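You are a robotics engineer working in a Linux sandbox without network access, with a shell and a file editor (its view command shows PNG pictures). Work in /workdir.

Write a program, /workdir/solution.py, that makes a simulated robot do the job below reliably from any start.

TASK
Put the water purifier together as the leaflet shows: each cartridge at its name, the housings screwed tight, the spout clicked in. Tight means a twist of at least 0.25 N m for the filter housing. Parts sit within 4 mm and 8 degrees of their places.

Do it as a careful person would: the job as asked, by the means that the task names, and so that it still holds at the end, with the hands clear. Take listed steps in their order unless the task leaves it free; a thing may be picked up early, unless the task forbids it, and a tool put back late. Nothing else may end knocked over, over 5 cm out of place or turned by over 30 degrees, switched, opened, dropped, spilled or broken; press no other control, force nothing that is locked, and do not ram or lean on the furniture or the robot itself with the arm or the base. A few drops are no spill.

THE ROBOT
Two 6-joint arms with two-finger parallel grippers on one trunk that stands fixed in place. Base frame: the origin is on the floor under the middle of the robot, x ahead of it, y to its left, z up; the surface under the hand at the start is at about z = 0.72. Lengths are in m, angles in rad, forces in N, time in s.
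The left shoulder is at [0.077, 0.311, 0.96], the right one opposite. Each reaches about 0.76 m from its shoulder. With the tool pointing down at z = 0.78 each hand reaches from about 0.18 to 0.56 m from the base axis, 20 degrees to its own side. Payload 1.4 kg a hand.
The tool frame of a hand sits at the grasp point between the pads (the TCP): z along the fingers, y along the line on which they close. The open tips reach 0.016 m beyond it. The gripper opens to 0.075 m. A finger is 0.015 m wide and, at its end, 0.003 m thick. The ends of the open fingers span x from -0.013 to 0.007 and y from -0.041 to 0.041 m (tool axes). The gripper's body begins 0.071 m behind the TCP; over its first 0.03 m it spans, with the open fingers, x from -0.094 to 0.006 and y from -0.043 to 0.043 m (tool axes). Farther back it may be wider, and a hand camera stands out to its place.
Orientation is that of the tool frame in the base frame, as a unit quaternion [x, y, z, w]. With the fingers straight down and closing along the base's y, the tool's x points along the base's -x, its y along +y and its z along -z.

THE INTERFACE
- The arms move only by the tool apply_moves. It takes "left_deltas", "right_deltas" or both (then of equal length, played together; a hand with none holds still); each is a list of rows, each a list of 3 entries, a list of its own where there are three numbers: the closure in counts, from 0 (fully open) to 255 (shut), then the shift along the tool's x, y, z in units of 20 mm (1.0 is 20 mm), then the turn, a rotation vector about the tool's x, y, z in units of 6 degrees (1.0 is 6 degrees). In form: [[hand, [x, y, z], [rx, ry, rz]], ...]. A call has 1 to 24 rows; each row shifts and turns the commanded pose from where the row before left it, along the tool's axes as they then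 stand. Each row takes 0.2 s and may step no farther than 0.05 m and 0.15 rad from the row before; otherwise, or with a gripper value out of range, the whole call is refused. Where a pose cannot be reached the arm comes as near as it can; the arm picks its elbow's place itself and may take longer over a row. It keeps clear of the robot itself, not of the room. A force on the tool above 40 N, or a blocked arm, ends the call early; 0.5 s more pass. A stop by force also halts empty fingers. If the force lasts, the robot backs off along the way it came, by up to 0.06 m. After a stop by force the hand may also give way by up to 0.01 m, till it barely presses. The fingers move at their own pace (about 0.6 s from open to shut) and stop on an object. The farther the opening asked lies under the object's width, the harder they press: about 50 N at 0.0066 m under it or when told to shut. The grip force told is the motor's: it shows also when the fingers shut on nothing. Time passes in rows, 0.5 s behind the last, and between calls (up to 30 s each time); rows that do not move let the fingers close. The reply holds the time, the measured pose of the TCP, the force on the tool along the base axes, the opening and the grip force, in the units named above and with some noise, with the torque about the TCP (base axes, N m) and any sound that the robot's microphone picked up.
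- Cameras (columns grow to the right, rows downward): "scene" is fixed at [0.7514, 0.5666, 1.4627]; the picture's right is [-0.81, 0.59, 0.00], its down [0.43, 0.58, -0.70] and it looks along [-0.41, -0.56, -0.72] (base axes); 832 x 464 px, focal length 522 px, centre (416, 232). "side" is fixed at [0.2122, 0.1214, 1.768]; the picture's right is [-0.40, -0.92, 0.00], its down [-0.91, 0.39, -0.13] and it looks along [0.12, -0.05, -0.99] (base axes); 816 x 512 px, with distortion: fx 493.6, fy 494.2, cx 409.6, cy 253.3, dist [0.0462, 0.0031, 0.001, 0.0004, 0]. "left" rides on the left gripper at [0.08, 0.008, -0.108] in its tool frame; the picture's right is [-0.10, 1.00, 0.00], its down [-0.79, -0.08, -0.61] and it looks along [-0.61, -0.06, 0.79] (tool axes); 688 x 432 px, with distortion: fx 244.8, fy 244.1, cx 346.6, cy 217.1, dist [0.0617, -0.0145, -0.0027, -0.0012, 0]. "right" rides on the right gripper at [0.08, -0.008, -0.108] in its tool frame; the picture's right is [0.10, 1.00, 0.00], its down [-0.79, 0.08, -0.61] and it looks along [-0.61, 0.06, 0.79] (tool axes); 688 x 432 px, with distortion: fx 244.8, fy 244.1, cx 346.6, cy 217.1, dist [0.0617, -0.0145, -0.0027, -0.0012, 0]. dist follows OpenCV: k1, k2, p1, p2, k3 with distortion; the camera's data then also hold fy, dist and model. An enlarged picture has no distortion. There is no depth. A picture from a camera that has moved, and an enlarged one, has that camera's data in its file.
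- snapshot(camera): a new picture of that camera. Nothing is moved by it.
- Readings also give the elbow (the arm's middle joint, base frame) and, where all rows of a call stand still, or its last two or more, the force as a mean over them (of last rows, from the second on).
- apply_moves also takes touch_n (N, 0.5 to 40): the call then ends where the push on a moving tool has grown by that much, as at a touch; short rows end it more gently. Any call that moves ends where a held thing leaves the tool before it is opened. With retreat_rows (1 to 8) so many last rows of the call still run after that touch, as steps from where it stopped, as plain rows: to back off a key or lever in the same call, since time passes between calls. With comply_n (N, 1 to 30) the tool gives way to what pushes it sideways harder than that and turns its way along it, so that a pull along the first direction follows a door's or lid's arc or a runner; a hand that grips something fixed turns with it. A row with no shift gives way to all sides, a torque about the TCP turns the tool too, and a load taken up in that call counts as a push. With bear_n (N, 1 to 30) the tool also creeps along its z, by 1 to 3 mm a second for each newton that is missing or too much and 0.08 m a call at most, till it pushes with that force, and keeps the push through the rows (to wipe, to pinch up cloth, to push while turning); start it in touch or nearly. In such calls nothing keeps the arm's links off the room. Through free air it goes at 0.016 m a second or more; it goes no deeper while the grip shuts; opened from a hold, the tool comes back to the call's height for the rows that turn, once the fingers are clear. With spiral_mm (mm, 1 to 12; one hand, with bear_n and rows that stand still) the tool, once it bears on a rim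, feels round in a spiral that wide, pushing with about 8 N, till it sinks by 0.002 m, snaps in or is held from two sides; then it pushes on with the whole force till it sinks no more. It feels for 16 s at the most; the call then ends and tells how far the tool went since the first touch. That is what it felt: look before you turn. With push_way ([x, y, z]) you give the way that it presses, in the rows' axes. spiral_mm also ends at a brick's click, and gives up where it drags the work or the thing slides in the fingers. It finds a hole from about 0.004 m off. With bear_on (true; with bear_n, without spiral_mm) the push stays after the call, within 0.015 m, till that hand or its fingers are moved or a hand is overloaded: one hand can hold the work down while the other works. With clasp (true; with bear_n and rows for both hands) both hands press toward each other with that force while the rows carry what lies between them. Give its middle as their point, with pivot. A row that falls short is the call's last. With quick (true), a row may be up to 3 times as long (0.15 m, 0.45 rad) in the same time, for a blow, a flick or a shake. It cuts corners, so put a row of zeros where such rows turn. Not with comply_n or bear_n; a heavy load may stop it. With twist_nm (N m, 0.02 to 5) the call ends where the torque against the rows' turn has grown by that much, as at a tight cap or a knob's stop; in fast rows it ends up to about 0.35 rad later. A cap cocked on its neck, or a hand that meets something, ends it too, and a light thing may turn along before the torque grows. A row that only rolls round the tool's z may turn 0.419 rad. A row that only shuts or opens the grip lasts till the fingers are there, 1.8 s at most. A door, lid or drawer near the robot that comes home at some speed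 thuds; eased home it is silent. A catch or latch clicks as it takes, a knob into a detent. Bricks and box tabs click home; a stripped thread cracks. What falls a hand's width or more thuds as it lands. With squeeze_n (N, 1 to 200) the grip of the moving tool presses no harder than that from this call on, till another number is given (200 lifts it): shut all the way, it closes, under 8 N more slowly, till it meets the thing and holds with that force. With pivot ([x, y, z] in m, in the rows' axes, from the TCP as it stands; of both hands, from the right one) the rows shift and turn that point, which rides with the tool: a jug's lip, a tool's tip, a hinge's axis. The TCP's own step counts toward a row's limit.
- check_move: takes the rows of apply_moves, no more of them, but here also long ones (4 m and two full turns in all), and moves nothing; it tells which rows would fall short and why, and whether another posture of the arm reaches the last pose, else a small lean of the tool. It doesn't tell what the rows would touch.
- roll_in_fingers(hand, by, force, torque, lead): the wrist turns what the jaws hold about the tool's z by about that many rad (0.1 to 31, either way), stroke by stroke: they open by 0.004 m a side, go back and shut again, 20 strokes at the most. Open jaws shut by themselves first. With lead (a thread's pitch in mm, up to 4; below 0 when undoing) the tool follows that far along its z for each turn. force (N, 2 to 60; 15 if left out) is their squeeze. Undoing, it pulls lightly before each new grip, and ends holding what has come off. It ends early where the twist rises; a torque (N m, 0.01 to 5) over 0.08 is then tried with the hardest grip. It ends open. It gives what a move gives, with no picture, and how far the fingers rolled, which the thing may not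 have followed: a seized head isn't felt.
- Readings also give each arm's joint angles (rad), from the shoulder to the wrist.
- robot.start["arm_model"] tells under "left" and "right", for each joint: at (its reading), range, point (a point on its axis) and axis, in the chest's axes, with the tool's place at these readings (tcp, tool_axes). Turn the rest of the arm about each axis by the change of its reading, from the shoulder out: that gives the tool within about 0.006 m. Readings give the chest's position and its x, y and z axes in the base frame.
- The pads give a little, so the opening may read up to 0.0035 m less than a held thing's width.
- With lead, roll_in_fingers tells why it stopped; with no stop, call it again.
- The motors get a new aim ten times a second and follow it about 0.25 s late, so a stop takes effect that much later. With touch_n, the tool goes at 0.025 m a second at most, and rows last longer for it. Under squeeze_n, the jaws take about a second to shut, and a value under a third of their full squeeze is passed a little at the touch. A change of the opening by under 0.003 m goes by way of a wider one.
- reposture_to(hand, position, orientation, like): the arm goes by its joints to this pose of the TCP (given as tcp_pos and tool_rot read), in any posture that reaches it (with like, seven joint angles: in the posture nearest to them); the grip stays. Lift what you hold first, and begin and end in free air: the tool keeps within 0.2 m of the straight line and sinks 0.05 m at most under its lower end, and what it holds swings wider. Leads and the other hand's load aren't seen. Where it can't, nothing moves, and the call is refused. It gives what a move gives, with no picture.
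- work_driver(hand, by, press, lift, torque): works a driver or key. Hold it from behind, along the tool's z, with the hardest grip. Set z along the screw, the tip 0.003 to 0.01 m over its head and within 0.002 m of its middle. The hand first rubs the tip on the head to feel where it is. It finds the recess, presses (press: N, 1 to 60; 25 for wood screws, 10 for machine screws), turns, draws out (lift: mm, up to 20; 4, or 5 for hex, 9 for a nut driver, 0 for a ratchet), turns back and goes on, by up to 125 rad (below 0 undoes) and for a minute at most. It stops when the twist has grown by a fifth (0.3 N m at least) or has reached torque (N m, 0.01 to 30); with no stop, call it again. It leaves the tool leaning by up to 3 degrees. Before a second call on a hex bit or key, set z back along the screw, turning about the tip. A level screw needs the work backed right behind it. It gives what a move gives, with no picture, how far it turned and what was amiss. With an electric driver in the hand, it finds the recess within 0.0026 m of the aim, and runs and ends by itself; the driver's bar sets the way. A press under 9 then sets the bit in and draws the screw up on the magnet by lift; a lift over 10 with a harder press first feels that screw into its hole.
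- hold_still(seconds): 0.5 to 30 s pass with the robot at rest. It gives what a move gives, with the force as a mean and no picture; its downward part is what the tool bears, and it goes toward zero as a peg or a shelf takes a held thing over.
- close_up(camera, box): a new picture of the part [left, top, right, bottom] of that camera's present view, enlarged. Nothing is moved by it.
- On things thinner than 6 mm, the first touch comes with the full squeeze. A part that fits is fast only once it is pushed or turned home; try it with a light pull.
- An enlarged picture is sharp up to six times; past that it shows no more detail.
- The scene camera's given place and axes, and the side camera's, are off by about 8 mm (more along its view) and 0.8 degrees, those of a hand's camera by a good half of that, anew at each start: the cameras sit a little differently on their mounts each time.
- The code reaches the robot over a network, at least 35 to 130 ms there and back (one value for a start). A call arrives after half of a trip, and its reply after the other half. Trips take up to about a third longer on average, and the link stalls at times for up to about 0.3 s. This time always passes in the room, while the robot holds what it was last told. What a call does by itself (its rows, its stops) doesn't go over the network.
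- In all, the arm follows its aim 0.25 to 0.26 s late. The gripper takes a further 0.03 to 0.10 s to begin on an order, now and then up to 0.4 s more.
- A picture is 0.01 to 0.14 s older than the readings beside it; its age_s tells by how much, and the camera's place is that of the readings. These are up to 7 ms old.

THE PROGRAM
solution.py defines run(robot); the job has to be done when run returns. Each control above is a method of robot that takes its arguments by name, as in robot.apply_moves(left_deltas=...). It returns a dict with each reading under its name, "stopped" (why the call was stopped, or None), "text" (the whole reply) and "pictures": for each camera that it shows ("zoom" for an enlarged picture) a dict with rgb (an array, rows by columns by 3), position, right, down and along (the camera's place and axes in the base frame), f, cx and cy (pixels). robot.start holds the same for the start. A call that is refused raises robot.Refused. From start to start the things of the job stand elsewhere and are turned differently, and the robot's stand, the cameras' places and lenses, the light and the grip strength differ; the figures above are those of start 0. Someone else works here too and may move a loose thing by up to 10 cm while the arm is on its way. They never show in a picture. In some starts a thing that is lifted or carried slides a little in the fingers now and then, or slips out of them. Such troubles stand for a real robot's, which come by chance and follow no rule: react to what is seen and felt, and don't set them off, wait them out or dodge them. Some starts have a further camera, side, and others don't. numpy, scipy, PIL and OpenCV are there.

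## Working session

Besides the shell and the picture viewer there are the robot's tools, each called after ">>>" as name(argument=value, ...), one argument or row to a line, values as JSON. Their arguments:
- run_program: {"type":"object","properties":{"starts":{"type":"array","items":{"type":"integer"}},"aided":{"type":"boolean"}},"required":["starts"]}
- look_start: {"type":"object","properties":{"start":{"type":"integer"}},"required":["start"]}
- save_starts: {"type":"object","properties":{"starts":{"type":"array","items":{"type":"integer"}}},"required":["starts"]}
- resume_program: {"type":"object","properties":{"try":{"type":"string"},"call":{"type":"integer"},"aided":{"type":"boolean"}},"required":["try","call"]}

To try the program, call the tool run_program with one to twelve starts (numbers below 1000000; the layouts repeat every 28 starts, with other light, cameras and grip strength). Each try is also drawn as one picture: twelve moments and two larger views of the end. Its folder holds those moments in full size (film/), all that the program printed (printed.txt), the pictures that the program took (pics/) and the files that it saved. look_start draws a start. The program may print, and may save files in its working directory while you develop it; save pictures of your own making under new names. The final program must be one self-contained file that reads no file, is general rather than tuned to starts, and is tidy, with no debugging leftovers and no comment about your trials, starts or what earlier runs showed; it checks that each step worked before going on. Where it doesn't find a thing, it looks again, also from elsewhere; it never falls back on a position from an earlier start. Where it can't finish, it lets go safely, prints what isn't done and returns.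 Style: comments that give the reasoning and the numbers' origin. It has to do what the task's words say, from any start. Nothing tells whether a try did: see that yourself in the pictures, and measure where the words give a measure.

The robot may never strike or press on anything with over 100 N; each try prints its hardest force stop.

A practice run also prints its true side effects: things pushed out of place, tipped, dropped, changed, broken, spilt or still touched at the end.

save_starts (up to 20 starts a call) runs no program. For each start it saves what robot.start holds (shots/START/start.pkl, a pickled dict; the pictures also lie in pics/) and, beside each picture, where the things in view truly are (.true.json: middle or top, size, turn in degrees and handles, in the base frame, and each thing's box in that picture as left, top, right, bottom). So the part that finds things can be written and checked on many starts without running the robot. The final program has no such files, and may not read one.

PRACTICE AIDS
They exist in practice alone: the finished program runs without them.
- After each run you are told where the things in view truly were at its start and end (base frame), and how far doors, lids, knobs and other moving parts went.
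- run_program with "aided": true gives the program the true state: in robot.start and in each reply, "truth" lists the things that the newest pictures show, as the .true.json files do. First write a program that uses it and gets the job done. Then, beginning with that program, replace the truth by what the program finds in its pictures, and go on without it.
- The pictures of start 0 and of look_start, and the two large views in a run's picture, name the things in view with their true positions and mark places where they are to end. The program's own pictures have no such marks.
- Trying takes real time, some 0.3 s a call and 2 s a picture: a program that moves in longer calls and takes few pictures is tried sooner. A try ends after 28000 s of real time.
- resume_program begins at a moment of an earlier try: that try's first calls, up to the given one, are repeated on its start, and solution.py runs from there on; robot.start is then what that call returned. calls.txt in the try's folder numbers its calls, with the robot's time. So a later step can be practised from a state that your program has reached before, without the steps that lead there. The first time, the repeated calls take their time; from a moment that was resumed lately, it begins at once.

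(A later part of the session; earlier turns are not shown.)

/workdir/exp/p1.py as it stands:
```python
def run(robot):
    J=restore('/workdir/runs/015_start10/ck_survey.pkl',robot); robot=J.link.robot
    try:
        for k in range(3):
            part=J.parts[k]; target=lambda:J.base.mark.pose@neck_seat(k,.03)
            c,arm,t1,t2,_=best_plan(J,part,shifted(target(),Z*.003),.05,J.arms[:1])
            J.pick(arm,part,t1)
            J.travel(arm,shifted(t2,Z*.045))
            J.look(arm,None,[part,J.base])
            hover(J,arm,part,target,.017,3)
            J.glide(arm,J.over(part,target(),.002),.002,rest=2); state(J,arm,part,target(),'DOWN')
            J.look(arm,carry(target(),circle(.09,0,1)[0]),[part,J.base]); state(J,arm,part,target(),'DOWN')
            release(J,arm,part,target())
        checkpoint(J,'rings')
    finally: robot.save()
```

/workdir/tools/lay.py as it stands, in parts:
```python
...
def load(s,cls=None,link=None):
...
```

```bash
cd /workdir; cat src/40_map.py src/50_find.py
```

```text
# ---------------------------------------------------------------- self-calibration
# The hands truly lie some degrees from where the motors say. That is explained to about 0.7 mm by
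# these unknowns of each arm, which are fitted together with the poses of all that is seen.

OFFSETS, SAG, MOUNT, CAMERA = slice(0, 6), slice(6, 12), slice(12, 18), slice(18, 24)
ERROR_SPREAD = np.array([0.04] * 6                              # zero points of the joints
                        + [1e-6, 0.003, 0.003, 0.01, 0.01, 1e-6]  # sag of the gears, rad per N m
                        + [0.01] * 3 + [0.007] * 3               # pose of the shoulder
                        + [0.006] * 3 + [0.005] * 3)             # pose of the camera on the hand
# What is left differs from picture to picture: play in the joints (rad).
PLAY = np.array([0.0015, 0.0015, 0.0015, 0.002, 0.002, 0.002])


def gravity_torque(side, q):
    """From rough link masses (kg); the fitted sag makes up for their error."""
    tool, origins, axes = forward(side, q)
    centres = np.concatenate([(origins[..., 1:5, :] + origins[..., 2:6, :]) / 2, carry(tool, [[-0.04, 0, -0.11]])], -2)
    masses = np.array([1.2, 1.0, 0.45, 0.4, 0.6]) * (np.arange(1, 6) >= np.arange(6)[:, None])
    levers = masses @ centres - masses.sum(1)[:, None] * origins
    return (cross(levers, -9.81 * Z) * axes).sum(-1)


def lever_effect(lever):
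    """How a step about one point (turn, shift) shows as a step about a point that far from it."""
    effect = np.eye(6)
    effect[3:, :3] = cross(lever, np.eye(3))
    return effect


def both(rot):
    return np.kron(np.eye(2), rot)


class Landmark:
    """A thing for as long as it stays put. spread: of its first guess, turn and shift in the room."""

    def __init__(self, guess, spread):
        self.pose, self.guess, self.root = guess, guess, np.linalg.cholesky(np.linalg.inv(spread)).T
        self.spread = spread


class Map:
    """Errors of the arms and poses of the things, by least squares over all sightings."""

    def __init__(self):
        self.errors = {side: np.zeros(24) for side in SIDE.values()}
        self.spread = {side: np.diag(ERROR_SPREAD ** 2) for side in SIDE.values()}
        self.play = {side: np.zeros(6) for side in SIDE.values()}
        self.views, self.fingers, self.cameras = [], {}, {}

    def mount(self, side):
        step = self.errors[side][MOUNT]
        return nudged(pose(at=shoulder(side)), step) @ pose(at=-shoulder(side))

    def true_joints(self, side, q, play):
        errors = self.errors[side]
        return q + errors[OFFSETS] + errors[SAG] * gravity_torque(side, q) + play

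    def tool(self, side, q, play=None):
        """True pose of the tool at these readings; the newest picture tells the joints' play."""
        play = self.play[side] if play is None else play
        return self.mount(side) @ forward(side, self.true_joints(side, q, play))[0]

    def joints(self, side, tool):
        """The readings at which the tool truly has this pose."""
        true = backward(side, inverse(self.mount(side)) @ tool)
        rough = true - self.errors[side][OFFSETS]
        return rough + true - self.true_joints(side, rough, self.play[side])

    def on_hand(self, view):
        """Pose of the view's camera in the tool frame."""
        return nudged(view.mount, self.errors[view.arm.side][CAMERA])

    def camera(self, view):
        if view not in self.cameras:
            self.cameras[view] = self.tool(view.arm.side, view.q, view.play) @ self.on_hand(view)
        return self.cameras[view]

    def camera_effect(self, view, play):
        """The camera's pose, and its step (about its own place) for each error and for play."""
        side = view.arm.side
        mount, on_hand = self.mount(side), self.on_hand(view)
        true = self.true_joints(side, view.q, play)
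        tool = forward(side, true)[0]
        camera = mount @ tool @ on_hand
        joints = both(mount[:3, :3]) @ jacobian(side, true, (tool @ on_hand)[:3, 3])
        effect = np.hstack([joints, joints * gravity_torque(side, view.q),
                            lever_effect(camera[:3, 3] - carry(mount, shoulder(side))), both((mount @ tool)[:3, :3])])
        return camera, effect, joints * PLAY

    def expect(self, view, at, spread):
        """Pose and covariance in the view's camera frame of what has this pose in the room."""
        camera, effect, play = self.camera_effect(view, view.play)
        own = play @ play.T
        if not view.sightings:
            own = own + effect @ self.spread[view.arm.side] @ effect.T
        lever, into = lever_effect(at[:3, 3] - camera[:3, 3]), both(camera[:3, :3].T)
        return inverse(camera) @ at, into @ (lever @ own @ lever.T + spread) @ into.T

    def add(self, view, landmark, sighting):
        if view not in self.views:
            self.views.append(view)
        view.sightings.append((landmark, sighting))

    def equations(self, view, columns, width):
        """Misfits of a view's sightings, their slopes, and the slopes for the view's own play."""
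        camera, effect, play = self.camera_effect(view, view.play)
        back, into, first = inverse(camera), both(camera[:3, :3].T), columns[view.arm.side]
        blocks = []
        for landmark, sighting in view.sightings:
            misfit = sighting.misfit(back @ landmark.pose)
            direct = sighting.root @ into
            moved = -direct @ lever_effect(landmark.pose[:3, 3] - camera[:3, 3])
            slopes = np.zeros((6, width))
            slopes[:, first:first + 24] = moved @ effect
            slopes[:, columns[landmark]:columns[landmark] + 6] = direct
            blocks.append(np.column_stack([misfit - moved @ play @ (view.play / PLAY), moved @ play, slopes]))
        block = np.vstack(blocks)
        return block[:, 0], block[:, 1:7], block[:, 7:]

    def solve(self, rounds=1):
        landmarks = list(dict.fromkeys(mark for view in self.views for mark, _ in view.sightings))
        columns = {1: 0, -1: 24, **{mark: 48 + 6 * k for k, mark in enumerate(landmarks)}}
        width = 48 + 6 * len(landmarks)
        for _ in range(rounds):
            known, pull = np.zeros((width, width)), np.zeros(width)
            priors = [(columns[side], np.diag(1 / ERROR_SPREAD), errors / ERROR_SPREAD)
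                      for side, errors in self.errors.items()]
            priors += [(columns[mark], mark.root, mark.root @ difference(mark.pose, mark.guess)) for mark in landmarks]
            for side, (view, sighting) in self.fingers.items():
                on_hand = self.on_hand(view)
                slopes = -sighting.root @ both(on_hand[:3, :3].T) @ lever_effect(-on_hand[:3, 3])
                priors.append((columns[side] + CAMERA.start, slopes, sighting.misfit(inverse(on_hand))))
            for first, slopes, misfit in priors:
                span = slice(first, first + slopes.shape[1])
                known[span, span] += slopes.T @ slopes
                pull[span] += slopes.T @ misfit
            blocks = []
            for view in self.views:
                misfit, play, slopes = self.equations(view, columns, width)
                used = np.flatnonzero(slopes.any(0))
                blocks.append((misfit, play, slopes[:, used], used, np.ones(len(misfit))))
            # Reweighting keeps a false fit, or a thing that was moved meanwhile, from bending the rest.
            for _ in range(3):
                total, push, gains = known.copy(), pull.copy(), []
                for misfit, play, slopes, used, weights in blocks:
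                    gain = np.linalg.solve(play.T * weights @ play + np.eye(6), play.T * weights)
                    firm = np.diag(weights) - (weights[:, None] * play) @ gain
                    total[np.ix_(used, used)] += slopes.T @ firm @ slopes
                    push[used] += slopes.T @ firm @ misfit
                    gains.append(gain)
                step = -np.linalg.solve(total, push)
                for view, gain, (misfit, play, slopes, used, weights) in zip(self.views, gains, blocks):
                    left = misfit + slopes @ step[used]
                    slack = -gain @ left
                    view.play = slack * PLAY
                    view.misfits = np.linalg.norm((left + play @ slack).reshape(-1, 6), axis=1)
                    weights[:] = np.repeat(1 / (1 + (view.misfits / 5) ** 2), 6)
            for side in self.errors:
                self.errors[side] += step[columns[side]:columns[side] + 24]
            for mark in landmarks:
                mark.pose = nudged(mark.pose, step[columns[mark]:columns[mark] + 6])
        # Only errors relative to what was seen matter, so hold the best known landmark fixed.
        most = max(landmarks, key=lambda mark: total[columns[mark] + 3, columns[mark] + 3])
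        total[np.arange(6) + columns[most], np.arange(6) + columns[most]] *= 100
        spread = np.linalg.inv(total)
        for side in self.errors:
            self.spread[side] = spread[columns[side]:columns[side] + 24, columns[side]:columns[side] + 24]
        for mark in landmarks:
            mark.spread = spread[columns[mark]:columns[mark] + 6, columns[mark]:columns[mark] + 6]
        for view in self.views:
            self.play[view.arm.side] = view.play
        self.cameras.clear()


# ---------------------------------------------------------------- finding things

def spread_of(turns, shifts):
    return np.diag(np.concatenate([np.ones(3) * turns, np.ones(3) * shifts]) ** 2)


class Grid:
    """The part of the table that the arms can reach, as a raster with x down the rows."""

    def __init__(self, pitch):
        self.pitch = pitch
        self.x, self.y = np.meshgrid(np.arange(0.16, 0.82, pitch), np.arange(-0.72, 0.72, pitch), indexing="ij")

    def warp(self, view, camera, image, height):
        """The picture as it would lie on a level plane, and where that plane is in view."""
        points = carry(inverse(camera), np.stack([self.x, self.y, np.full_like(self.x, height)], -1))
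        pixels = view.pixels(points)
        return sample(image, pixels), view.shows(pixels) & (points[..., 2] > 0.05)

    def box(self, half_length, half_width, yaw, reach):
        ticks = np.arange(-math.ceil(reach / self.pitch), math.ceil(reach / self.pitch) + 1) * self.pitch
        x, y = np.meshgrid(ticks, ticks, indexing="ij")
        along, across = x * math.cos(yaw) + y * math.sin(yaw), y * math.cos(yaw) - x * math.sin(yaw)
        return ((abs(along) <= half_length) & (abs(across) <= half_width)).astype(np.float32)

    def peaks(self, scores, count, apart):
        """Best (score, layer, x, y) of a stack of score maps."""
        best, layer = scores.max(0), scores.argmax(0)
        # Near the border a part of the pattern lies off the grid.
        best[(abs(self.y) > 0.67) | (self.x < 0.18)] = -9
        for _ in range(count):
            at = np.unravel_index(best.argmax(), best.shape)
            yield float(best[at]), layer[at], self.x[at], self.y[at]
            best[np.hypot(self.x - self.x[at], self.y - self.y[at]) < apart] = -9


def wood_colour(view, camera):
    """The table top fills most of the middle of the work space."""
    grid = Grid(0.012)
    colours, seen = grid.warp(view, camera, view.rgb, TABLE)
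    seen &= (abs(grid.x - 0.4) < 0.2) & (abs(grid.y) < 0.5)
    colours = LOG[colours[seen] if seen.sum() > 50 else view.rgb[~view.hidden]]
    # Boards, shadows and parts are darker than the wood; of the rest the base is the bluer part.
    colours = colours[colours[:, 0] >= np.percentile(colours[:, 0], 45)]
    tint = colours[:, 2] - colours[:, 0]
    return np.median(colours[tint <= np.percentile(tint, 60)], 0)


def search_base(view, camera, fitted=()):
    """Find the base with the camera's pose known only to some degrees: a white oblong on wood,
    confirmed by the edges of its necks and labels. Returns a sighting or None."""
    def screens(at):
        return [screen for part in fitted for screen in part.shape.screens(at @ part.seat)]

    grid = Grid(0.008)
    colours, seen = grid.warp(view, camera, view.blurred(2) - wood_colour(view, camera), TABLE + BASE.top)
    white = np.minimum((colours[..., 2] - colours[..., 0] - 0.1) / 0.08, (colours[..., 1] + 0.3) / 0.15)
    white = (np.clip(white, -1, 1) * seen).astype(np.float32)
    yaws, scores = np.arange(0, math.pi, math.pi / 18), []
    for yaw in yaws:
        inside = grid.box(0.135, 0.05, yaw, 0.19)
        around = grid.box(0.175, 0.09, yaw, 0.19) - grid.box(0.15, 0.065, yaw, 0.19)
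        kernel = inside / inside.sum() - around / around.sum()
        scores.append(cv2.filter2D(white, -1, kernel, borderType=cv2.BORDER_CONSTANT))
    back = inverse(camera)
    for score, layer, x, y in grid.peaks(np.array(scores), 3, 0.06):
        if score < (0.3 if fitted else 0.5):
            break
        tried = []
        for twist, scale in itertools.product(np.add.outer([0, math.pi], [-0.11, 0, 0.11]).ravel(), (0.94, 1, 1.06)):
            at = back @ upright(x, y, TABLE, yaws[layer] + twist)
            tried.append(view.slide(BASE, shifted(at, at[:3, 3] * (scale - 1)), 0.035, screens(at), 14))
        fits = [view.fit(BASE, at, spread_of(0.08, 0.03), screens(at), (12, 9, 7, 5, 4, 2.5, 2))
                for at, _ in sorted(tried, key=lambda one: -one[1])[:3]]
        fits = [fit for fit in fits if fit and fit.support > 0.82 and fit.count > 90]
        if fits:
            return max(fits, key=lambda fit: fit.count)
    return None


def soft(value, start, end):
    return np.clip((value - start) / (end - start), 0, 1)


def colour_classes(view, camera):
    """How much each pixel of the halved picture looks like each kind of thing (0 to 255), from its
    log colour against the wood's. "clear" tells which pixels count at all."""
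    def halved(image):
        return cv2.resize(image, None, fx=0.5, fy=0.5, interpolation=cv2.INTER_AREA)

    image = view.blurred(0.7)
    red, green, blue = cv2.split(halved(image) - wood_colour(view, camera))
    cold, tint = blue - red, green - (red + blue) / 2
    verdant = soft(tint, 0.12, 0.25) * soft(cold, -0.1, 0.15)
    # Chrome has no colour of its own, but an upright tube of it is streaked from top to bottom.
    slope_x, slope_y = (cv2.Sobel(image[..., 1], -1, *order) / 8 for order in ((1, 0), (0, 1)))
    x, y = np.meshgrid(*(np.float32(np.arange(size) - centre) / view.f for size, centre in zip(view.size, view.centre)))
    up = camera[2, :3].tolist()
    up_x, up_y = up[0] - x * up[2], up[1] - y * up[2]
    streaks = (abs(slope_x * up_y - slope_y * up_x) - 2.5 * abs(slope_x * up_x + slope_y * up_y)) / (np.hypot(up_x, up_y) + 1e-6)
    classes = {
        "red": cv2.dilate(soft(tint, -0.1, -0.2) * soft(cold, -0.1, -0.3), np.ones((2, 2), np.uint8)),
        "yellow": soft(tint, 0.08, 0.18) * soft(cold, -0.3, -0.55),
        "green": verdant,
        "black": soft(green, -0.75, -1.1) * soft(cold, -0.15, 0) * soft(cold, 0.85, 0.6) * (1 - verdant),
        "blue": soft(cold, 0.25, 0.45) * soft(green, -0.1, -0.35) * (1 - verdant),
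        "white": soft(cold, 0.04, 0.14) * soft(cold, 0.7, 0.5) * soft(green, -0.9, -0.6) * soft(abs(tint), 0.15, 0.1),
        "chrome": soft(halved(cv2.GaussianBlur(np.clip(streaks, -0.03, 0.12), (0, 0), 2.5)), 0.003, 0.03),
        "ink": soft(halved(cv2.dilate(np.hypot(slope_x, slope_y), np.ones((5, 5), np.uint8))), 0.03, 0.08),
        "wood": soft(abs(tint), 0.14, 0.08) * soft(cold, 0.3, 0.15) * soft(cold, -0.45, -0.3) * soft(green, -0.8, -0.6),
        "clear": 1}
    # Sight lines that hardly fall pass over the whole table and tell nothing.
    clear = halved(np.float32((x * up[0] + y * up[1] + up[2] < -0.2) & ~view.hidden))
    return {name: np.uint8(255 * share * clear) for name, share in classes.items()}


class Votes:
    """For each point over the table, the share of the views in which it has a colour. Only where
    a thing of that colour truly is do all views agree."""

    def __init__(self, views, cameras):
        self.grid, self.levels, self.views = Grid(0.004), {}, []
        for view, camera in zip(views, cameras):
            view.classes = view.classes or colour_classes(view, camera)
            lens = np.array([[view.f, 0, view.centre[0] - 0.5], [0, view.f, view.centre[1] - 0.5], [0, 0, 2]])
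            self.views.append((lens @ inverse(camera)[:3], view.classes))

    def total(self, colour, height):
        grid = self.grid
        plane = np.array([[0, grid.pitch, grid.x[0, 0]], [grid.pitch, 0, grid.y[0, 0]], [0, 0, height], [0, 0, 1]])
        total = np.zeros(grid.x.shape, np.uint16)
        for projection, classes in self.views:
            total += cv2.warpPerspective(classes[colour], projection @ plane, grid.x.shape[::-1],
                                         flags=cv2.INTER_LINEAR | cv2.WARP_INVERSE_MAP)
        return total

    def level(self, colour, height):
        """A point that is in few views starts with most of a view against it."""
        height = round(height / 0.004) * 0.004
        if ("clear", height) not in self.levels:
            self.levels["clear", height] = self.total("clear", height) + np.float32(200)
        if (colour, height) not in self.levels:
            self.levels = {key: level for key, level in self.levels.items() if key[0] in ("clear", colour)}
            self.levels[colour, height] = self.total(colour, height) / self.levels["clear", height]
        return self.levels[colour, height]

    def mean(self, colour, points):
        """Mean vote of a set of points, for each place on the grid that their x and y count from."""
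        total = np.zeros(self.grid.x.shape, np.float32)
        for x, y, z in points:
            source, target = zip(*[(slice(max(by, 0), size + min(by, 0)), slice(max(-by, 0), size + min(-by, 0)))
                                   for by, size in zip((round(x / self.grid.pitch), round(y / self.grid.pitch)), total.shape)])
            total[target] += self.level(colour, z)[source]
        return total / len(points)

    def candidates(self, shape, colour, stances, count):
        """The best (score, pose) of a part: its colour inside it and none just outside."""
        inside, outside = shape.probes()
        scores = [self.mean(colour, carry(at, inside)) - 0.7 * self.mean(colour, [
            point for point in carry(at, outside) if point[2] > TABLE - 0.003]) for at in stances]
        peaks = self.grid.peaks(np.array(scores), count, shape.radius + 0.008)
        return [(score, shifted(stances[layer], [x, y, 0])) for score, layer, x, y in peaks]

    def bare_table(self):
        """For each place on the grid, the distance to the nearest thing that is not bare table top."""
        bare = (self.level("wood", TABLE) > 0.4) & (self.level("ink", TABLE) < 0.3)
        bare = cv2.medianBlur(np.pad(bare, 1).astype(np.uint8), 3)
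        return cv2.distanceTransform(bare, cv2.DIST_L2, 5)[1:-1, 1:-1] * self.grid.pitch
```

```bash
cd /workdir; cat exp/common.py exp/p7.py; cat exp/p6.py; cat tools/off.py view/p1.py
```

```text
def survey_poses(side):
    out=[]
    for az,r,z,tilt,yaw in ((25,.27,1.01,6,0),(0,.22,1.01,3,0),(-5,.40,1.0,12,-65),(-40,.27,1.01,5,0),(-35,.42,1.0,14,70)):
        a=math.radians(az)*side
        p=shoulder(side)*[1,1,0]+[r*math.cos(a),r*math.sin(a),z]
        R=about_z(a)@about_y(-math.radians(tilt))@hand_axes(math.radians(yaw)*side)
        out.append(backward(side,pose(R,p)))
    return out if side>0 else out[::-1]
def dev_survey(J):
    import copy
    link=J.link; arms=J.arms; M=J.chart; P={a:survey_poses(a.side) for a in arms}; V=[]; T=list(link.readings['truth'])
    for k in range(5):
        paths={a:[P[a][k]] for a in arms}
        if k==0:
            for a in arms: paths[a].insert(0,a.q-[0,.17,0,-.1,0,0])
        aims={a:a.lead(paths[a],.04) for a in arms}
        link.play({a:v+v[-1:]*2 for a,v in aims.items()})
        V+=[J.picture(a) for a in arms]
    for side in (1,-1):
        own=[v for v in V if v.arm.side==side]; v=own[0]; m=copy.copy(v); m.image=np.mean([u.image for u in own],0); m.blurs={}
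        F=Fingers(v.opening); s=m.fit(F,m.slide(F,inverse(v.mount),.012)[0],spread_of(.005,.008)); M.fingers[side]=(m,s)
        for u in own: u.hide_hand(s.pose,.0015)
    for v in V:
        s=search_base(v,M.camera(v))
        if s:
            if J.base.mark is None: J.base.mark=resting(BASE,M.camera(v)@s.pose,1)
            M.add(v,J.base.mark,s)
    M.solve(3)
    b=[t for t in T if 'base' in t['name']][0]; G=J.base.mark.pose@inverse(upright(*b['centre'][:2],TABLE,np.radians(b['yaw'])))
    for t in T:
        p=next((p for p in J.parts if p.name in t['name'] and not p.mark and 'board' not in t['name']),None)
        if p and t['tilt']<10:
            c=np.array(t['centre']); yaw=np.radians(t['yaw'])
            if p.shape is SPOUT: c=c+about_z(yaw)@Y*.0255
            p.mark=resting(p.shape,G@upright(c[0],c[1],t['foot_top_z'][0],yaw),.003)
    for v in V:
        for p in J.parts:
            if p.mark and v.shows(v.pixels(carry(inverse(M.camera(v))@p.mark.pose,p.shape.middle))): J.observe(v,p)
        v.forget()
    M.solve(2)
    for p in J.parts:
        if p.mark: note(p.name,(inverse(G)@p.mark.pose)[:3,3],p.mark.pose[:3,2])
    J.G=G
def best_plan(J,part,target,rise,arms=None):
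    best=(np.inf,)
    for arm in arms or J.arms:
        c1,t1=J.options(arm,part,part.mark.pose,.04,part.grip.holds); c2,t2=J.options(arm,part,target,rise,part.grip.holds)
        c=c1+c2+part.grip.costs; k=c.argmin()
        if c[k]<best[0]: best=(c[k],arm,t1[k],t2[k],np.degrees(part.grip.leans[k]))
    note('plan',part.name,best[0],*( (best[1].name,best[4]) if len(best)>1 else ()))
    return best
def park(J,arm): J.travel(arm,pose(hand_axes(.5*arm.side,.15),[.27,.42*arm.side,1.02]))
def neck_seat(k,z): return upright(*BASE.necks[k],z)
def hover(J,arm,part,target,h,n=2,also=()):
    for i in range(n):
        goal=J.over(part,target(),h)
        if length(difference(goal,J.tool(arm))[3:])>.004: J.glide(arm,goal,.008,rest=2)
        J.settle(arm,goal,part.in_hand[:3,3],Z,.0004)
        J.look(arm,np.vstack([corners(part.shape,J.where(part),.01),carry(target(),circle(.09,0,1)[0])]),[part,J.base,*also])
        e=inverse(target())@J.where(part); note('HOVER',e[:3,3]*1e3,'tilt',np.degrees(e[:2,2]))
        if math.hypot(*e[:2,3])<.0005: break
def state(J,arm,part,target,what):
    e=inverse(target)@J.where(part); note(what,e[:3,3]*1e3,'tilt',np.degrees(e[:2,2]),'F',np.array(arm.reading('wrist_force')),'open',arm.opening)
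def release(J,arm,part,at):
    arm.relax(); arm.set_opening(part.grip.width+.012); part.holder=None; part.mark=resting(part.shape,at,.003)
    J.glide(arm,J.tool(arm)@pose(at=-Z*part.grip.stand_off),.008,rest=2)
    J.look(arm,np.vstack([corners(part.shape,at,.01),carry(at,circle(.09,0,1)[0])]),[J.base,part])
    e=inverse(J.base.mark.pose)@part.mark.pose; note('RESULT',part.name,e[:3,3]*1e3,'tilt',np.degrees(e[:2,2]))

def trial(J,arm,part,target,entry,off,down,pace=.002,also=(),force=None):
    "one insertion try with a deliberate offset (x towards the camera, y along the fingers' line)"
    t=J.tool(arm); ax=unit(t[:3,0]*[1,1,0]); ay=cross(Z,ax); d=(off[0]*ax+off[1]*ay)*1e-3
    tg=lambda:shifted(target(),d)
    goal=J.over(part,tg(),entry); J.glide(arm,goal,.006,rest=2); J.settle(arm,goal,part.in_hand[:3,3],Z,.0004)
    old=part.in_hand
    J.look(arm,np.vstack([corners(part.shape,J.where(part),.01),carry(target(),circle(.07,0,1)[0])]),[part,J.base,*also])
    goal=J.over(part,tg(),entry); J.settle(arm,goal,part.in_hand[:3,3],Z,.0004)
    def rel(): e=J.where(part)[:3,3]-target()[:3,3]; return np.array([e@ax,e@ay,e[2]])*1e3
    a=rel(); J.glide(arm,J.over(part,tg(),down),pace,rest=2,force=force); b=rel()
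    note('TRIAL',off,'pivoted',np.degrees(difference(part.in_hand,old)[1]),'from',a,'to',b,'F',np.array(arm.reading('wrist_force')))
def frame_of(J,arm):
    t=J.tool(arm); ax=unit(t[:3,0]*[1,1,0]); return np.array([ax,cross(Z,ax),Z])
def align(J,arm,part,target,h,tol,tries=5,also=None,off=(0,0),top=.012):
    F=frame_of(J,arm); d=(off[0]*F[0]+off[1]*F[1])*1e-3
    for i in range(tries):
        goal=J.over(part,shifted(target(),d),h)
        if length(difference(goal,J.tool(arm))[3:])>.004: J.glide(arm,goal,.006,rest=2)
        J.settle(arm,goal,part.in_hand[:3,3],Z,tol*.7)
        J.look(arm,np.vstack([carry(target(),circle(.034,z,1)[0]) for z in (-.005,h+top)]),[part,*(also or [J.base])])
        e=F@(J.where(part)[:3,3]-target()[:3,3]); note('ALIGN',e*1e3,'tilt',np.degrees(F[:2]@J.where(part)[:3,2]))
        if math.hypot(*(e[:2]-np.array(off)*1e-3))<tol and abs(e[2]-h)<.0022: break
    return e
def begin(robot):
    robot=Rec(robot); J=Hands(Link(robot)); dev_survey(J)
    for a in J.arms: park(J,a)
    return robot,J
def fetch(J,part,target,rise,above):
    r=best_plan(J,part,target,rise)
    if r[0]>99: raise Trouble('no plan')
    c,arm,t1,t2,lean=r
    if getattr(J,'busy',arm) is not arm: park(J,J.busy)
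    J.busy=arm
    J.pick(arm,part,t1); J.travel(arm,shifted(t2,Z*above)); J.look(arm,None,[part,J.base]); return arm
def orbit(J,at,r=.034,up=.02,zs=(-.015,.005),yaws=range(-180,180,45),tilts=(20,0)):
    for arm in J.arms:
        for yaw in yaws:
            for tilt in tilts:
                g=pose(hand_axes(np.radians(yaw),np.radians(tilt)),at+Z*up); q=J.chart.joints(arm.side,g)
                if leeway(q)<.1 or J.clearance(arm,q[None],hand_balls(.075),J.obstacles(arm))[0]<.003: continue
                try: J.travel(arm,g,.075)
                except Trouble: continue
                J.picture(arm,np.vstack([at+circle(r,z,1)[0] for z in zs])); note('ORBIT',arm.name,yaw,tilt); break
        park(J,arm)

def do_ring(J,k):
    part=J.parts[k]; seat=lambda:J.base.mark.pose@neck_seat(k,.03); rim=lambda:J.base.mark.pose@neck_seat(k,.044)
    arm=fetch(J,part,shifted(rim(),Z*.002),.04,.025)
    e=align(J,arm,part,rim,.003,.0003); F=frame_of(J,arm)
    arm.set_opening(.064); part.holder=None; part.mark=resting(RING,seat(),.003)
    ok=J.look(arm,np.vstack([carry(rim(),circle(.034,z,1)[0]) for z in (-.015,.012)]),[J.base,part])
    note('DROP',k,e*1e3,'->',part in ok,F@(part.mark.pose[:3,3]-seat()[:3,3])*1e3,np.degrees(F[:2]@part.mark.pose[:3,2]))
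    part.mark=None; part.seat=neck_seat(k,.03)
    J.glide(arm,J.tool(arm)@pose(at=-Z*.03),.01)
def push_in(J,part,entry,depth,also,top,tol=.0004):
    seat=lambda:shifted(entry(),-Z*depth)
    arm=fetch(J,part,seat(),depth+.02,depth+.02); F=frame_of(J,arm)
    J.look(arm,np.vstack([corners(part.shape,J.where(part),.005),carry(entry(),circle(.04,0,1)[0])]),[part,*also])
    for t in range(3):
        e=align(J,arm,part,entry,.003,tol,also=also,top=top)
        J.glide(arm,J.over(part,seat(),-.001),.003,rest=2); d=F@(J.where(part)[:3,3]-seat()[:3,3])
        note('PUSH',part.name,e*1e3,'->',d*1e3,np.array(arm.reading('wrist_force')))
        if d[2]<.003: break
    arm.relax(); arm.set_opening(part.grip.width+.012); part.holder=None; part.mark=resting(part.shape,seat(),.003)
    J.glide(arm,J.tool(arm)@pose(at=-Z*part.grip.stand_off),.008,rest=2)
    ok=J.look(arm,np.vstack([corners(part.shape,seat(),.01),carry(entry(),circle(.04,0,1)[0])]),[*also,part])
    note('RESULT',part.name,part in ok,F@(part.mark.pose[:3,3]-seat()[:3,3])*1e3,np.degrees(F[:2]@part.mark.pose[:3,2]))
def do_cart(J,k): push_in(J,J.parts[3+k],lambda:J.base.mark.pose@neck_seat(k,.05),.019,[J.base],.04,.0006)
def do_plug(J,k): push_in(J,J.parts[6+k],lambda:J.parts[3+k].mark.pose@pose(at=Z*.1),.0115,[J.parts[3+k]],.03)
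def tq(J,arm,what):
    t=J.link.readings.get('truth') or []
    note(what,'yaw',np.degrees(heading(J.tool(arm)[:3,1])),'z',J.tool(arm)[2,3]*1e3,'F',np.array(arm.reading('wrist_force')),'T',np.array(arm.reading('torque')),'lag',(arm.aim-arm.q)*1e3,arm.opening)
def truth_of(J,arm,name,near):
    r=J.link.call('snapshot',camera='scene')
    for t in r.get('truth',[]):
        if (name in t['name'] and 'board' not in t['name'] and length(np.array(t['centre'][:2])-near[:2])<.04) or 'base' in t['name']: note('TRUE',t['name'],t['centre'],t['yaw'],t['tilt'],t['foot_top_z'])
def yaw_range(J,arm,part,A,tool):
    an=np.radians(np.arange(-200,201,5)); q=J.chart.joints(arm.side,about_axis(A,tool,an))
    blocks=[(f,s) for f,s in J.obstacles(arm,part) if s[0] or length(f[:2,3]-A[:2])>.008]
    ok=(leeway(q)>.1)&(J.clearance(arm,q,hand_balls(.064),blocks)>.002)
    i=j=40
    while i>0 and ok[i-1]: i-=1
    while j<80 and ok[j+1]: j+=1
    return an[i],an[j]
def do_housing(J,k):
    entry=lambda:J.base.mark.pose@neck_seat(k,.044)
    hs=[p for p in J.parts[9:12] if p.mark]; part=min(hs,key=lambda p:best_plan(J,p,shifted(entry(),-Z*.005),.04)[0])
    arm=fetch(J,part,shifted(entry(),-Z*.005),.04,.04); F=frame_of(J,arm)
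    J.look(arm,np.vstack([corners(part.shape,J.where(part),.005),carry(entry(),circle(.06,0,1)[0])]),[part,J.base])
    e=align(J,arm,part,entry,.004,.001,top=.14,tries=2)
    J.glide(arm,J.over(part,entry(),-.010),.003,rest=2); note('PUSH',e*1e3,F@(J.where(part)[:3,3]-entry()[:3,3])*1e3); tq(J,arm,'down')
    A=entry()[:3,3]; truth_of(J,arm,'housing',A)
    tool=J.tool(arm); lo,hi=yaw_range(J,arm,part,A,tool); note('RANGE',np.degrees(lo),np.degrees(hi)); at=0; total=0; over=0
    base=abs(np.array(arm.reading('torque'))[2]); 
    for s in range(12):
        n=max(1,round((at-lo)/np.radians(30))); seq=np.linspace(at,lo,n+1)
        for a,b in zip(seq,seq[1:]):
            t=shifted(tool,Z*(J.tool(arm)[2,3]-tool[2,3]-.0003))
            J.glide(arm,about_axis(A,t,np.linspace(a,b,4)[1:]),.01,force=-3*Z); total+=a-b
            tq(J,arm,'turn %d'%np.degrees(total))
            if abs(arm.reading('torque')[2])>.3: over+=1; truth_of(J,arm,'housing',A)
            if over>=4: break
        truth_of(J,arm,'housing',A)
        if over>=4 or total>25: break
        arm.relax(); arm.set_opening(.064)
        t=shifted(tool,Z*(J.tool(arm)[2,3]-tool[2,3]))
        J.glide(arm,about_axis(A,t,np.linspace(lo,hi,12)[1:]),.02,rest=2); at=hi
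        arm.set_opening(0,30); note('regrip',arm.opening)
    arm.relax(); arm.set_opening(.066); part.holder=None; part.seat=neck_seat(k,.035)
    J.glide(arm,about_axis(A,shifted(tool,Z*(J.tool(arm)[2,3]-tool[2,3])),np.linspace(b,0,8)[1:]),.02,rest=2)
    J.glide(arm,J.tool(arm)@pose(at=-Z*.06),.01); truth_of(J,arm,'housing',A)
    J.look(arm,None,[J.base]); J.picture(arm,carry(entry(),circle(.04,0,1)[0]))
def side_look(J,arm,pts,dist,want):
    "camera of arm looks at the points from about direction want"
    mid=pts.mean(0); cam=J.chart.on_hand(J.lenses[arm]); ray=cam[:3,:3]@unit([0,-.35,1]); best=(np.inf,)
    for yaw in np.radians(np.arange(-180,180,10)):
        for tilt in np.radians(np.arange(-20,90,10)):
            R=hand_axes(yaw,tilt); g=pose(R,mid-R@(cam[:3,3]+ray*dist)); q=J.chart.joints(arm.side,g)
            if leeway(q)<.1: continue
            c=length(R@ray-want)
            if c<best[0] and J.clearance(arm,q[None],hand_balls(.075),J.obstacles(arm))[0]>.01: best=(c,g)
    note('SIDE',best[0])
    if best[0]<9: J.travel(arm,best[1]); J.picture(arm,pts)
def do_spout(J):
    part=J.parts[12]
    for dy in (0,30,-30,60,-60,90,-90,120,-120,150,-150,180):
        entry=lambda:J.base.mark.pose@upright(*BASE.socket,.05,np.radians(dy))
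        if best_plan(J,part,shifted(entry(),-Z*.019),.04)[0]<9: break
    note('DY',dy)
    arm=fetch(J,part,shifted(entry(),-Z*.019),.04,.04); F=frame_of(J,arm); other=[a for a in J.arms if a is not arm][0]
    at=J.where(part)
    for pts,d in ((carry(at,[[0,0,-.005],[0,0,.06]]),.16),(corners(SPOUT,at),.22)):
        try: side_look(J,other,pts,d,at[:3,0]*np.sign(at[:3,0]@(at[:3,3]-shoulder(other.side))))
        except Trouble as t: note('T',str(t))
    park(J,other)
    e=align(J,arm,part,entry,.003,.001,top=.2,tries=2,off=(2.,1.))
    J.glide(arm,J.over(part,shifted(entry(),(2*F[0]+F[1])*1e-3),-.001),.002,rest=2); arm.relax()
    way=J.tool(arm)[:3,:3].T@-Z
    r=J.link.call('apply_moves',**{arm.name+'_deltas':[[255,[0,0,0],[0,0,0]]]*2},bear_n=8,spiral_mm=5,push_way=way.tolist())
    note('SPIRAL',r['text'][:700].replace('\n','|'),F@(J.where(part)[:3,3]-entry()[:3,3])*1e3); arm.resync()
    truth_of(J,arm,'spout',J.where(part)[:3,3]-J.where(part)[:3,1]*.0255)
    d=F@(J.where(part)[:3,3]-entry()[:3,3])
    if d[2]>-.012:
        J.glide(arm,shifted(J.tool(arm),Z*.01),.004,rest=2)
        e=align(J,arm,part,entry,.003,.0004,top=.2,tries=3)
        J.glide(arm,J.over(part,entry(),-.02),.003,rest=3); d=F@(J.where(part)[:3,3]-entry()[:3,3]); note('PUSH',e*1e3,d*1e3); tq(J,arm,'down')
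    arm.relax(); arm.set_opening(.03); part.holder=None; part.seat=upright(*BASE.socket,.032,np.radians(dy)); J.glide(arm,J.tool(arm)@pose(at=-Z*.075),.01)
    J.picture(arm); truth_of(J,arm,'spout',entry()[:3,3]-entry()[:3,1]*.0255); park(J,arm)
def run(robot):
    robot,J=begin(robot)
    try:
        for f in (lambda:do_spout(J),lambda:do_ring(J,0),lambda:do_housing(J,0)):
            try: f()
            except Trouble as t:
                note('TROUBLE',str(t))
                for p in J.parts:
                    if p.holder: a=p.holder; a.set_opening(.075); p.holder=None; J.glide(a,J.tool(a)@pose(at=-Z*.06),.01)
    finally: robot.save()
def run(robot):
    J=restore('/workdir/runs/021_start6/ck_plugs.pkl',robot); robot=J.link.robot
    try:
        k=2; part=J.parts[10]; entry=lambda:J.base.mark.pose@neck_seat(k,.044)
        for p in J.parts[9:12]: best_plan(J,p,shifted(entry(),-Z*.005),.115)
        arm=fetch(J,part,shifted(entry(),-Z*.005),.115,.125); F=frame_of(J,arm)
        J.look(arm,None,[part,J.base,J.parts[3+k]])
        g=J.over(part,entry(),.108); J.glide(arm,g,.01,rest=2); J.settle(arm,g,part.in_hand[:3,3],Z,.001)
        J.glide(arm,J.over(part,entry(),.02),.008,rest=2)
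        J.look(arm,np.vstack([corners(part.shape,J.where(part),.005),carry(entry(),circle(.04,0,1)[0])]),[part,J.base])
        e=align(J,arm,part,entry,.004,.0004,top=.13)
        checkpoint(J,'hover')
        J.glide(arm,J.over(part,entry(),-.010),.003,rest=2); note('PUSH',e*1e3,F@(J.where(part)[:3,3]-entry()[:3,3])*1e3); tq(J,arm,'down')
        J.look(arm,np.vstack([corners(part.shape,J.where(part),.005),carry(entry(),circle(.04,0,1)[0])]),[part,J.base]); note('IS',F@(J.where(part)[:3,3]-entry()[:3,3])*1e3)
        truth_of(J,arm,'housing',entry()[:3,3]); checkpoint(J,'down')
        A=entry()[:3,3]; an=np.radians(np.arange(-120,121,10)); q=J.chart.joints(arm.side,about_axis(A,J.tool(arm),an)); note('leeway',leeway(q))
        for i in range(3):
            J.glide(arm,about_axis(A,J.tool(arm),np.radians([-7.5,-15])),.01,force=-3*Z); tq(J,arm,'turn')
        truth_of(J,arm,'housing',entry()[:3,3])
    finally: robot.save()
import sys,glob,pickle,os,numpy as np,cv2,types,importlib.util
sys.path.insert(0,'/workdir/tools')
from mos import mosaic
from truth import things
_src=''.join(open(f).read() for f in sorted(glob.glob('/workdir/src/*.py')))+open('/workdir/tools/harness.py').read()+open('/workdir/exp/common.py').read()
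_f='/workdir/view/sol_%s.py'%os.path.basename(sys.argv[0]).replace('.py','').replace('-','x'); open(_f,'w').write(_src); exec(compile(_src,_f,'exec'),globals())
def getlog(run): return pickle.load(open(f'/workdir/runs/{run}/log.pkl','rb'))
def state_at(run,n):
    return next(l['res'] for l in getlog(run)[n::-1] if l and 'time_s' in l.get('res',{}))
def offline(run,name):
    r=types.SimpleNamespace(start=None,log=[]); J=restore(f'/workdir/runs/{run}/ck_{name}.pkl',r)
    n=int([l for l in open(f'/workdir/runs/{run}/notes.txt') if 'CHECKPOINT '+name+' ' in l][0].split()[0]); J.link.readings=state_at(run,n); return J
def zooms(run):
    "call number -> picture dict"
    L=getlog(run); E=[l for l in L if l and l['name']=='close_up' and 'res' in l]
    fs=sorted(glob.glob(f'/workdir/runs/{run}/pics/*_zoom.png'),key=lambda f:int(f.split('/')[-1].split('_')[0]))[-len(E):]
    return {e['n']:(e,f) for e,f in zip(E,fs)}
class FakeArm:
    def __init__(s,st,h): s.side=SIDE[h]; s.name=h; s.link=s; s.readings=st
    reading=Arm.reading; q=Arm.q; opening=Arm.opening
def oldview(run,n,J=None,_c={}):
    if run not in _c: _c[run]=zooms(run),getlog(run)
    e,f=_c[run][0][n]; c=dict(e['res']['pictures']['zoom']); c['rgb']=cv2.imread(f)[...,::-1].copy()
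    st=next(l['res'] for l in _c[run][1][n::-1] if l and 'time_s' in l.get('res',{}))
    v=View(FakeArm(st,e['args']['camera']),c); v.hide_hand(inverse(J.chart.on_hand(v) if J else v.mount),.0015 if J else .007); return v
def draw(v,items,sc=1):
    im=cv2.resize(v.rgb[...,::-1].copy(),None,fx=sc,fy=sc,interpolation=cv2.INTER_CUBIC).copy()
    for shape,at,*bl in items:
        own,px,ac,st=v.outline(shape,at,bl[0] if bl else ())
        if len(px)==0: continue
        off,ok=v.find_edges(px,ac,st,2); ok&=abs(off)<1.2
        for p,k in zip((px+.5)*sc-.5,ok): cv2.circle(im,tuple((p*8).round().astype(int).tolist()),8,(0,255,0) if k else (255,0,255),-1,cv2.LINE_AA,3)
    return im
def crop(v,items,at,r,size=400):
    u=v.pixels(at); k=r*v.f/at[2]; sc=int(np.clip(round(size/2/k),1,6)); im=draw(v,items,sc)
    return cv2.resize(cv2.getRectSubPix(im,(int(2*k*sc),)*2,tuple(map(float,(u+.5)*sc))),(size,size),interpolation=cv2.INTER_AREA)
exec(open('/workdir/tools/lay.py').read())
def note(*a,**k): pass
def lean(c): return round(math.degrees(math.atan2(-(inverse(c.turned)@c.hold)[2,0],-(inverse(c.turned)@c.hold)[2,2])))
for s in [int(a) for a in sys.argv[1:]] or LAYS:
    J=load(s); B=J.base.mark.pose; out=[]; t0=time.process_time()
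    order=sorted(range(3),key=lambda k:-min(length(carry(B,[*BASE.necks[k],0])-shoulder(d)) for d in (1,-1)))
    steps=[(J.rings,k,.046,.03,.025) for k in order]+[([J.cartridges[k]],k,.031,.031,.04) for k in order]+[(J.plugs,k,.1195,.1195,.03) for k in order]+[(J.housings,k,.04,.035,.118) for k in order]+[([J.spout],3,.032,.032,.04)]
    for parts,k,z,zs,rise in steps:
        xy=BASE.necks[k] if k<3 else BASE.socket; txt=''
        goals=[(0,B@upright(*xy,z))] if k<3 else [(abs(a),B@upright(*xy,z,a)) for a in np.radians(np.arange(-180,180,15))]
        for n in range(5):
            loose=[p for p in parts if p.mark]
            try: c=J.plan(loose,goals,rise)
            except Trouble: txt+='NONE'+str([p.mark.pose[:3,3].round(2).tolist() for p in loose]); p=loose[0]; p.mark=None; p.seat=upright(*xy,zs); break
            txt+='%s%d'%(c.arm.name[0].upper(),lean(c))+'!'*int(J.brush*250+.1)+('' if n else '(%.1f)'%c.cost)
            at=c.part.mark.pose
            if stands(at) and c.part.shape in (HOUSING,PLUG,*CARTRIDGES.values()): J.vacated.append((*at[:2,3],c.part.shape.radius+.012))
            if c.last:
                c.part.mark=None; c.part.seat=upright(*xy,zs)
                if k==3: txt+=' yaw%d'%np.degrees(wrapped(heading(c.place[:3,0])-heading(B[:3,0])))
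                break
            c.part.mark=resting(c.part.shape,c.place,.002); txt+='>' if stands(c.place) else '_'
        out.append(txt)
    print(s,'%.0fs'%(time.process_time()-t0),' | '.join(' '.join(out[i:i+3]) for i in range(0,13,3)),flush=True)
```

```bash
cd /workdir; ls runs | tail -30; grep -h "turn [0-9]" runs/023*/notes.txt | sed -n 1,60p | cut -c1-200 | tail -25; grep -h SOUND runs/*/notes.txt | cut -c1-160 | sort | uniq -c | sort -rn | head
```

```text
019_start11
019_start6
019_start7
019_start8
020_start0
021_start0
021_start11
021_start6
021_start8
022_start6
023_start0
023_start11
023_start6
023_start7
024_start0
024_start11
024_start6
024_start7
025_start29
025_start30
025_start31
025_start32
025_start34
025_start35
025_start36
025_start37
025_start38
025_start39
025_start40
025_start41
101 turn 26 yaw -17.09 z 863.1 F [-3.7  4.   4.4] T [ 0.05 -0.12  0.11] lag [ -6.9  42.5  -7.2  39.1  -2.8 -17.2] 0.0504
103 turn 53 yaw -43.97 z 863.7 F [-5.6  5.5  3.3] T [-0.06 -0.27  0.1 ] lag [ -7.3  41.3  -8.   22.2   4.3 -13.6] 0.0504
105 turn 80 yaw -70.87 z 863.7 F [-6.1  6.9  2.2] T [-0.35 -0.22  0.11] lag [  0.7  41.3 -15.3   6.5  37.2 -12.2] 0.0504
69 turn 26 yaw 48.21 z 866.9 F [-4.9  1.1  3.4] T [-0.16  0.17  0.13] lag [ -0.9  47.1 -14.3  31.2  -9.8 -28.1] 0.0507
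71 turn 52 yaw 21.7 z 866.7 F [-4.1  1.1  3.6] T [-0.04  0.32  0.07] lag [ -1.8  47.2 -16.4  30.4  -5.4 -24.5] 0.0503
73 turn 78 yaw -5.039 z 866.8 F [-7.1  1.3  3.1] T [-0.03 -0.24  0.08] lag [ -4.   45.1 -11.9  18.5  -7.  -16.7] 0.0503
74 turn 29 yaw 102 z 864.2 F [-3.7 -3.8  3.8] T [-0.13  0.07  0.11] lag [ 4.9 44.  -9.6 19.9  8.8 24.1] 0.0507
76 turn 59 yaw 72.29 z 863.9 F [-3.8 -5.1  2. ] T [-0.41  0.25  0.09] lag [  3.1  50.7 -25.8  29.2  -0.1  28.1] 0.0507
78 turn 90 yaw 41.99 z 863.7 F [-7.3 -7.   2. ] T [-0.04  0.07  0.1 ] lag [ 0.4 41.3 -8.3  5.3 -1.6 21.6] 0.0507
      1 79 SOUND (heard: snap)
```

```bash
cd /workdir; python3 - <<'E'
import pickle,glob
for f in sorted(glob.glob('runs/02[2-4]*/log.pkl')):
    L=pickle.load(open(f,'rb'))
    for l in L:
        if l and 'res' in l and ('snap' in l['res'].get('text','').replace('snapshot','') or l['res'].get('stopped')):
            print(f,l['n'],list(l['res'].keys())[:30]); print(l['res']['text'][:600]); print({k:v for k,v in l['res'].items() if 'hear' in k or 'sound' in k}); print()
E
```

```text
runs/023_start11/log.pkl 79 ['stopped', 'text', 'time_s', 'left_tcp_pos', 'left_tool_rot', 'left_wrist_force', 'left_mean force', 'left_torque', 'left_opening', 'left_finger_force', 'left_joint angles', 'left_elbow', 'right_tcp_pos', 'right_tool_rot', 'right_wrist_force', 'right_mean force', 'right_torque', 'right_opening', 'right_finger_force', 'right_joint angles', 'right_elbow', "right joints allow a turn about the tool's z of", 'chest position', 'chest axes', 'heard', 'truth', 'pictures']
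time_s: 137.1
left_tcp_pos: [0.2853, 0.4209, 1.0177]
left_tool_rot: [-0.241, 0.969, 0.019, 0.058]
left_wrist_force: [1.6, -0.1, 0.2]
left_mean force: [1.3, 0.29, -0.01]
left_torque: [0.03, -0.04, 0.02]
left_opening: 0.0751
left_finger_force: 0.1
left_joint angles: [-0.487, 0.002, 0.0, 1.66, 1.358, 1.581, 0.002]
left_elbow: [0.0759, 0.3069, 1.2258]
right_tcp_pos: [0.4213, -0.2629, 0.905]
right_tool_rot: [0.243, 0.949, -0.034, 0.197]
right_wrist_force: [0.6, 0.8, 5.2]
right_mean force: [1.11, -0.06, 4.81]
right_torque: [0.02, 0.39, 0.01]
right_opening: 0.0077
right_finger_force: 47.4
right_joint
{'heard': 'snap'}

runs/024_start7/log.pkl 222 ['stopped', 'text', 'time_s', 'left_tcp_pos', 'left_tool_rot', 'left_wrist_force', 'left_torque', 'left_opening', 'left_finger_force', 'left_joint angles', 'left_elbow', 'right_tcp_pos', 'right_tool_rot', 'right_wrist_force', 'right_torque', 'right_opening', 'right_finger_force', 'right_joint angles', 'right_elbow', "right joints allow a turn about the tool's z of", 'chest position', 'chest axes', 'stopped in row 15 (right hand)', 'truth', 'pictures']
time_s: 443.0
left_tcp_pos: [0.2738, 0.4269, 1.0181]
left_tool_rot: [-0.284, 0.955, 0.036, 0.073]
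left_wrist_force: [0.7, 0.0, 0.5]
left_torque: [-0.01, -0.01, -0.02]
left_opening: 0.0749
left_finger_force: 0.1
left_joint angles: [-0.52, -0.058, 0.0, 1.716, 1.326, 1.607, 0.054]
left_elbow: [0.0639, 0.3044, 1.2234]
right_tcp_pos: [0.4284, 0.0657, 0.8875]
right_tool_rot: [-0.597, 0.769, 0.124, 0.191]
right_wrist_force: [1.3, 1.4, -0.1]
right_torque: [0.0, 0.04, 0.01]
right_opening: 0.0029
right_finger_force: 0.1
right_joint angles: [0.757, 0.778, 0.0, 1.127, 0.82, 1.363, -0.52]
right_elbow: [0.2
{}
```

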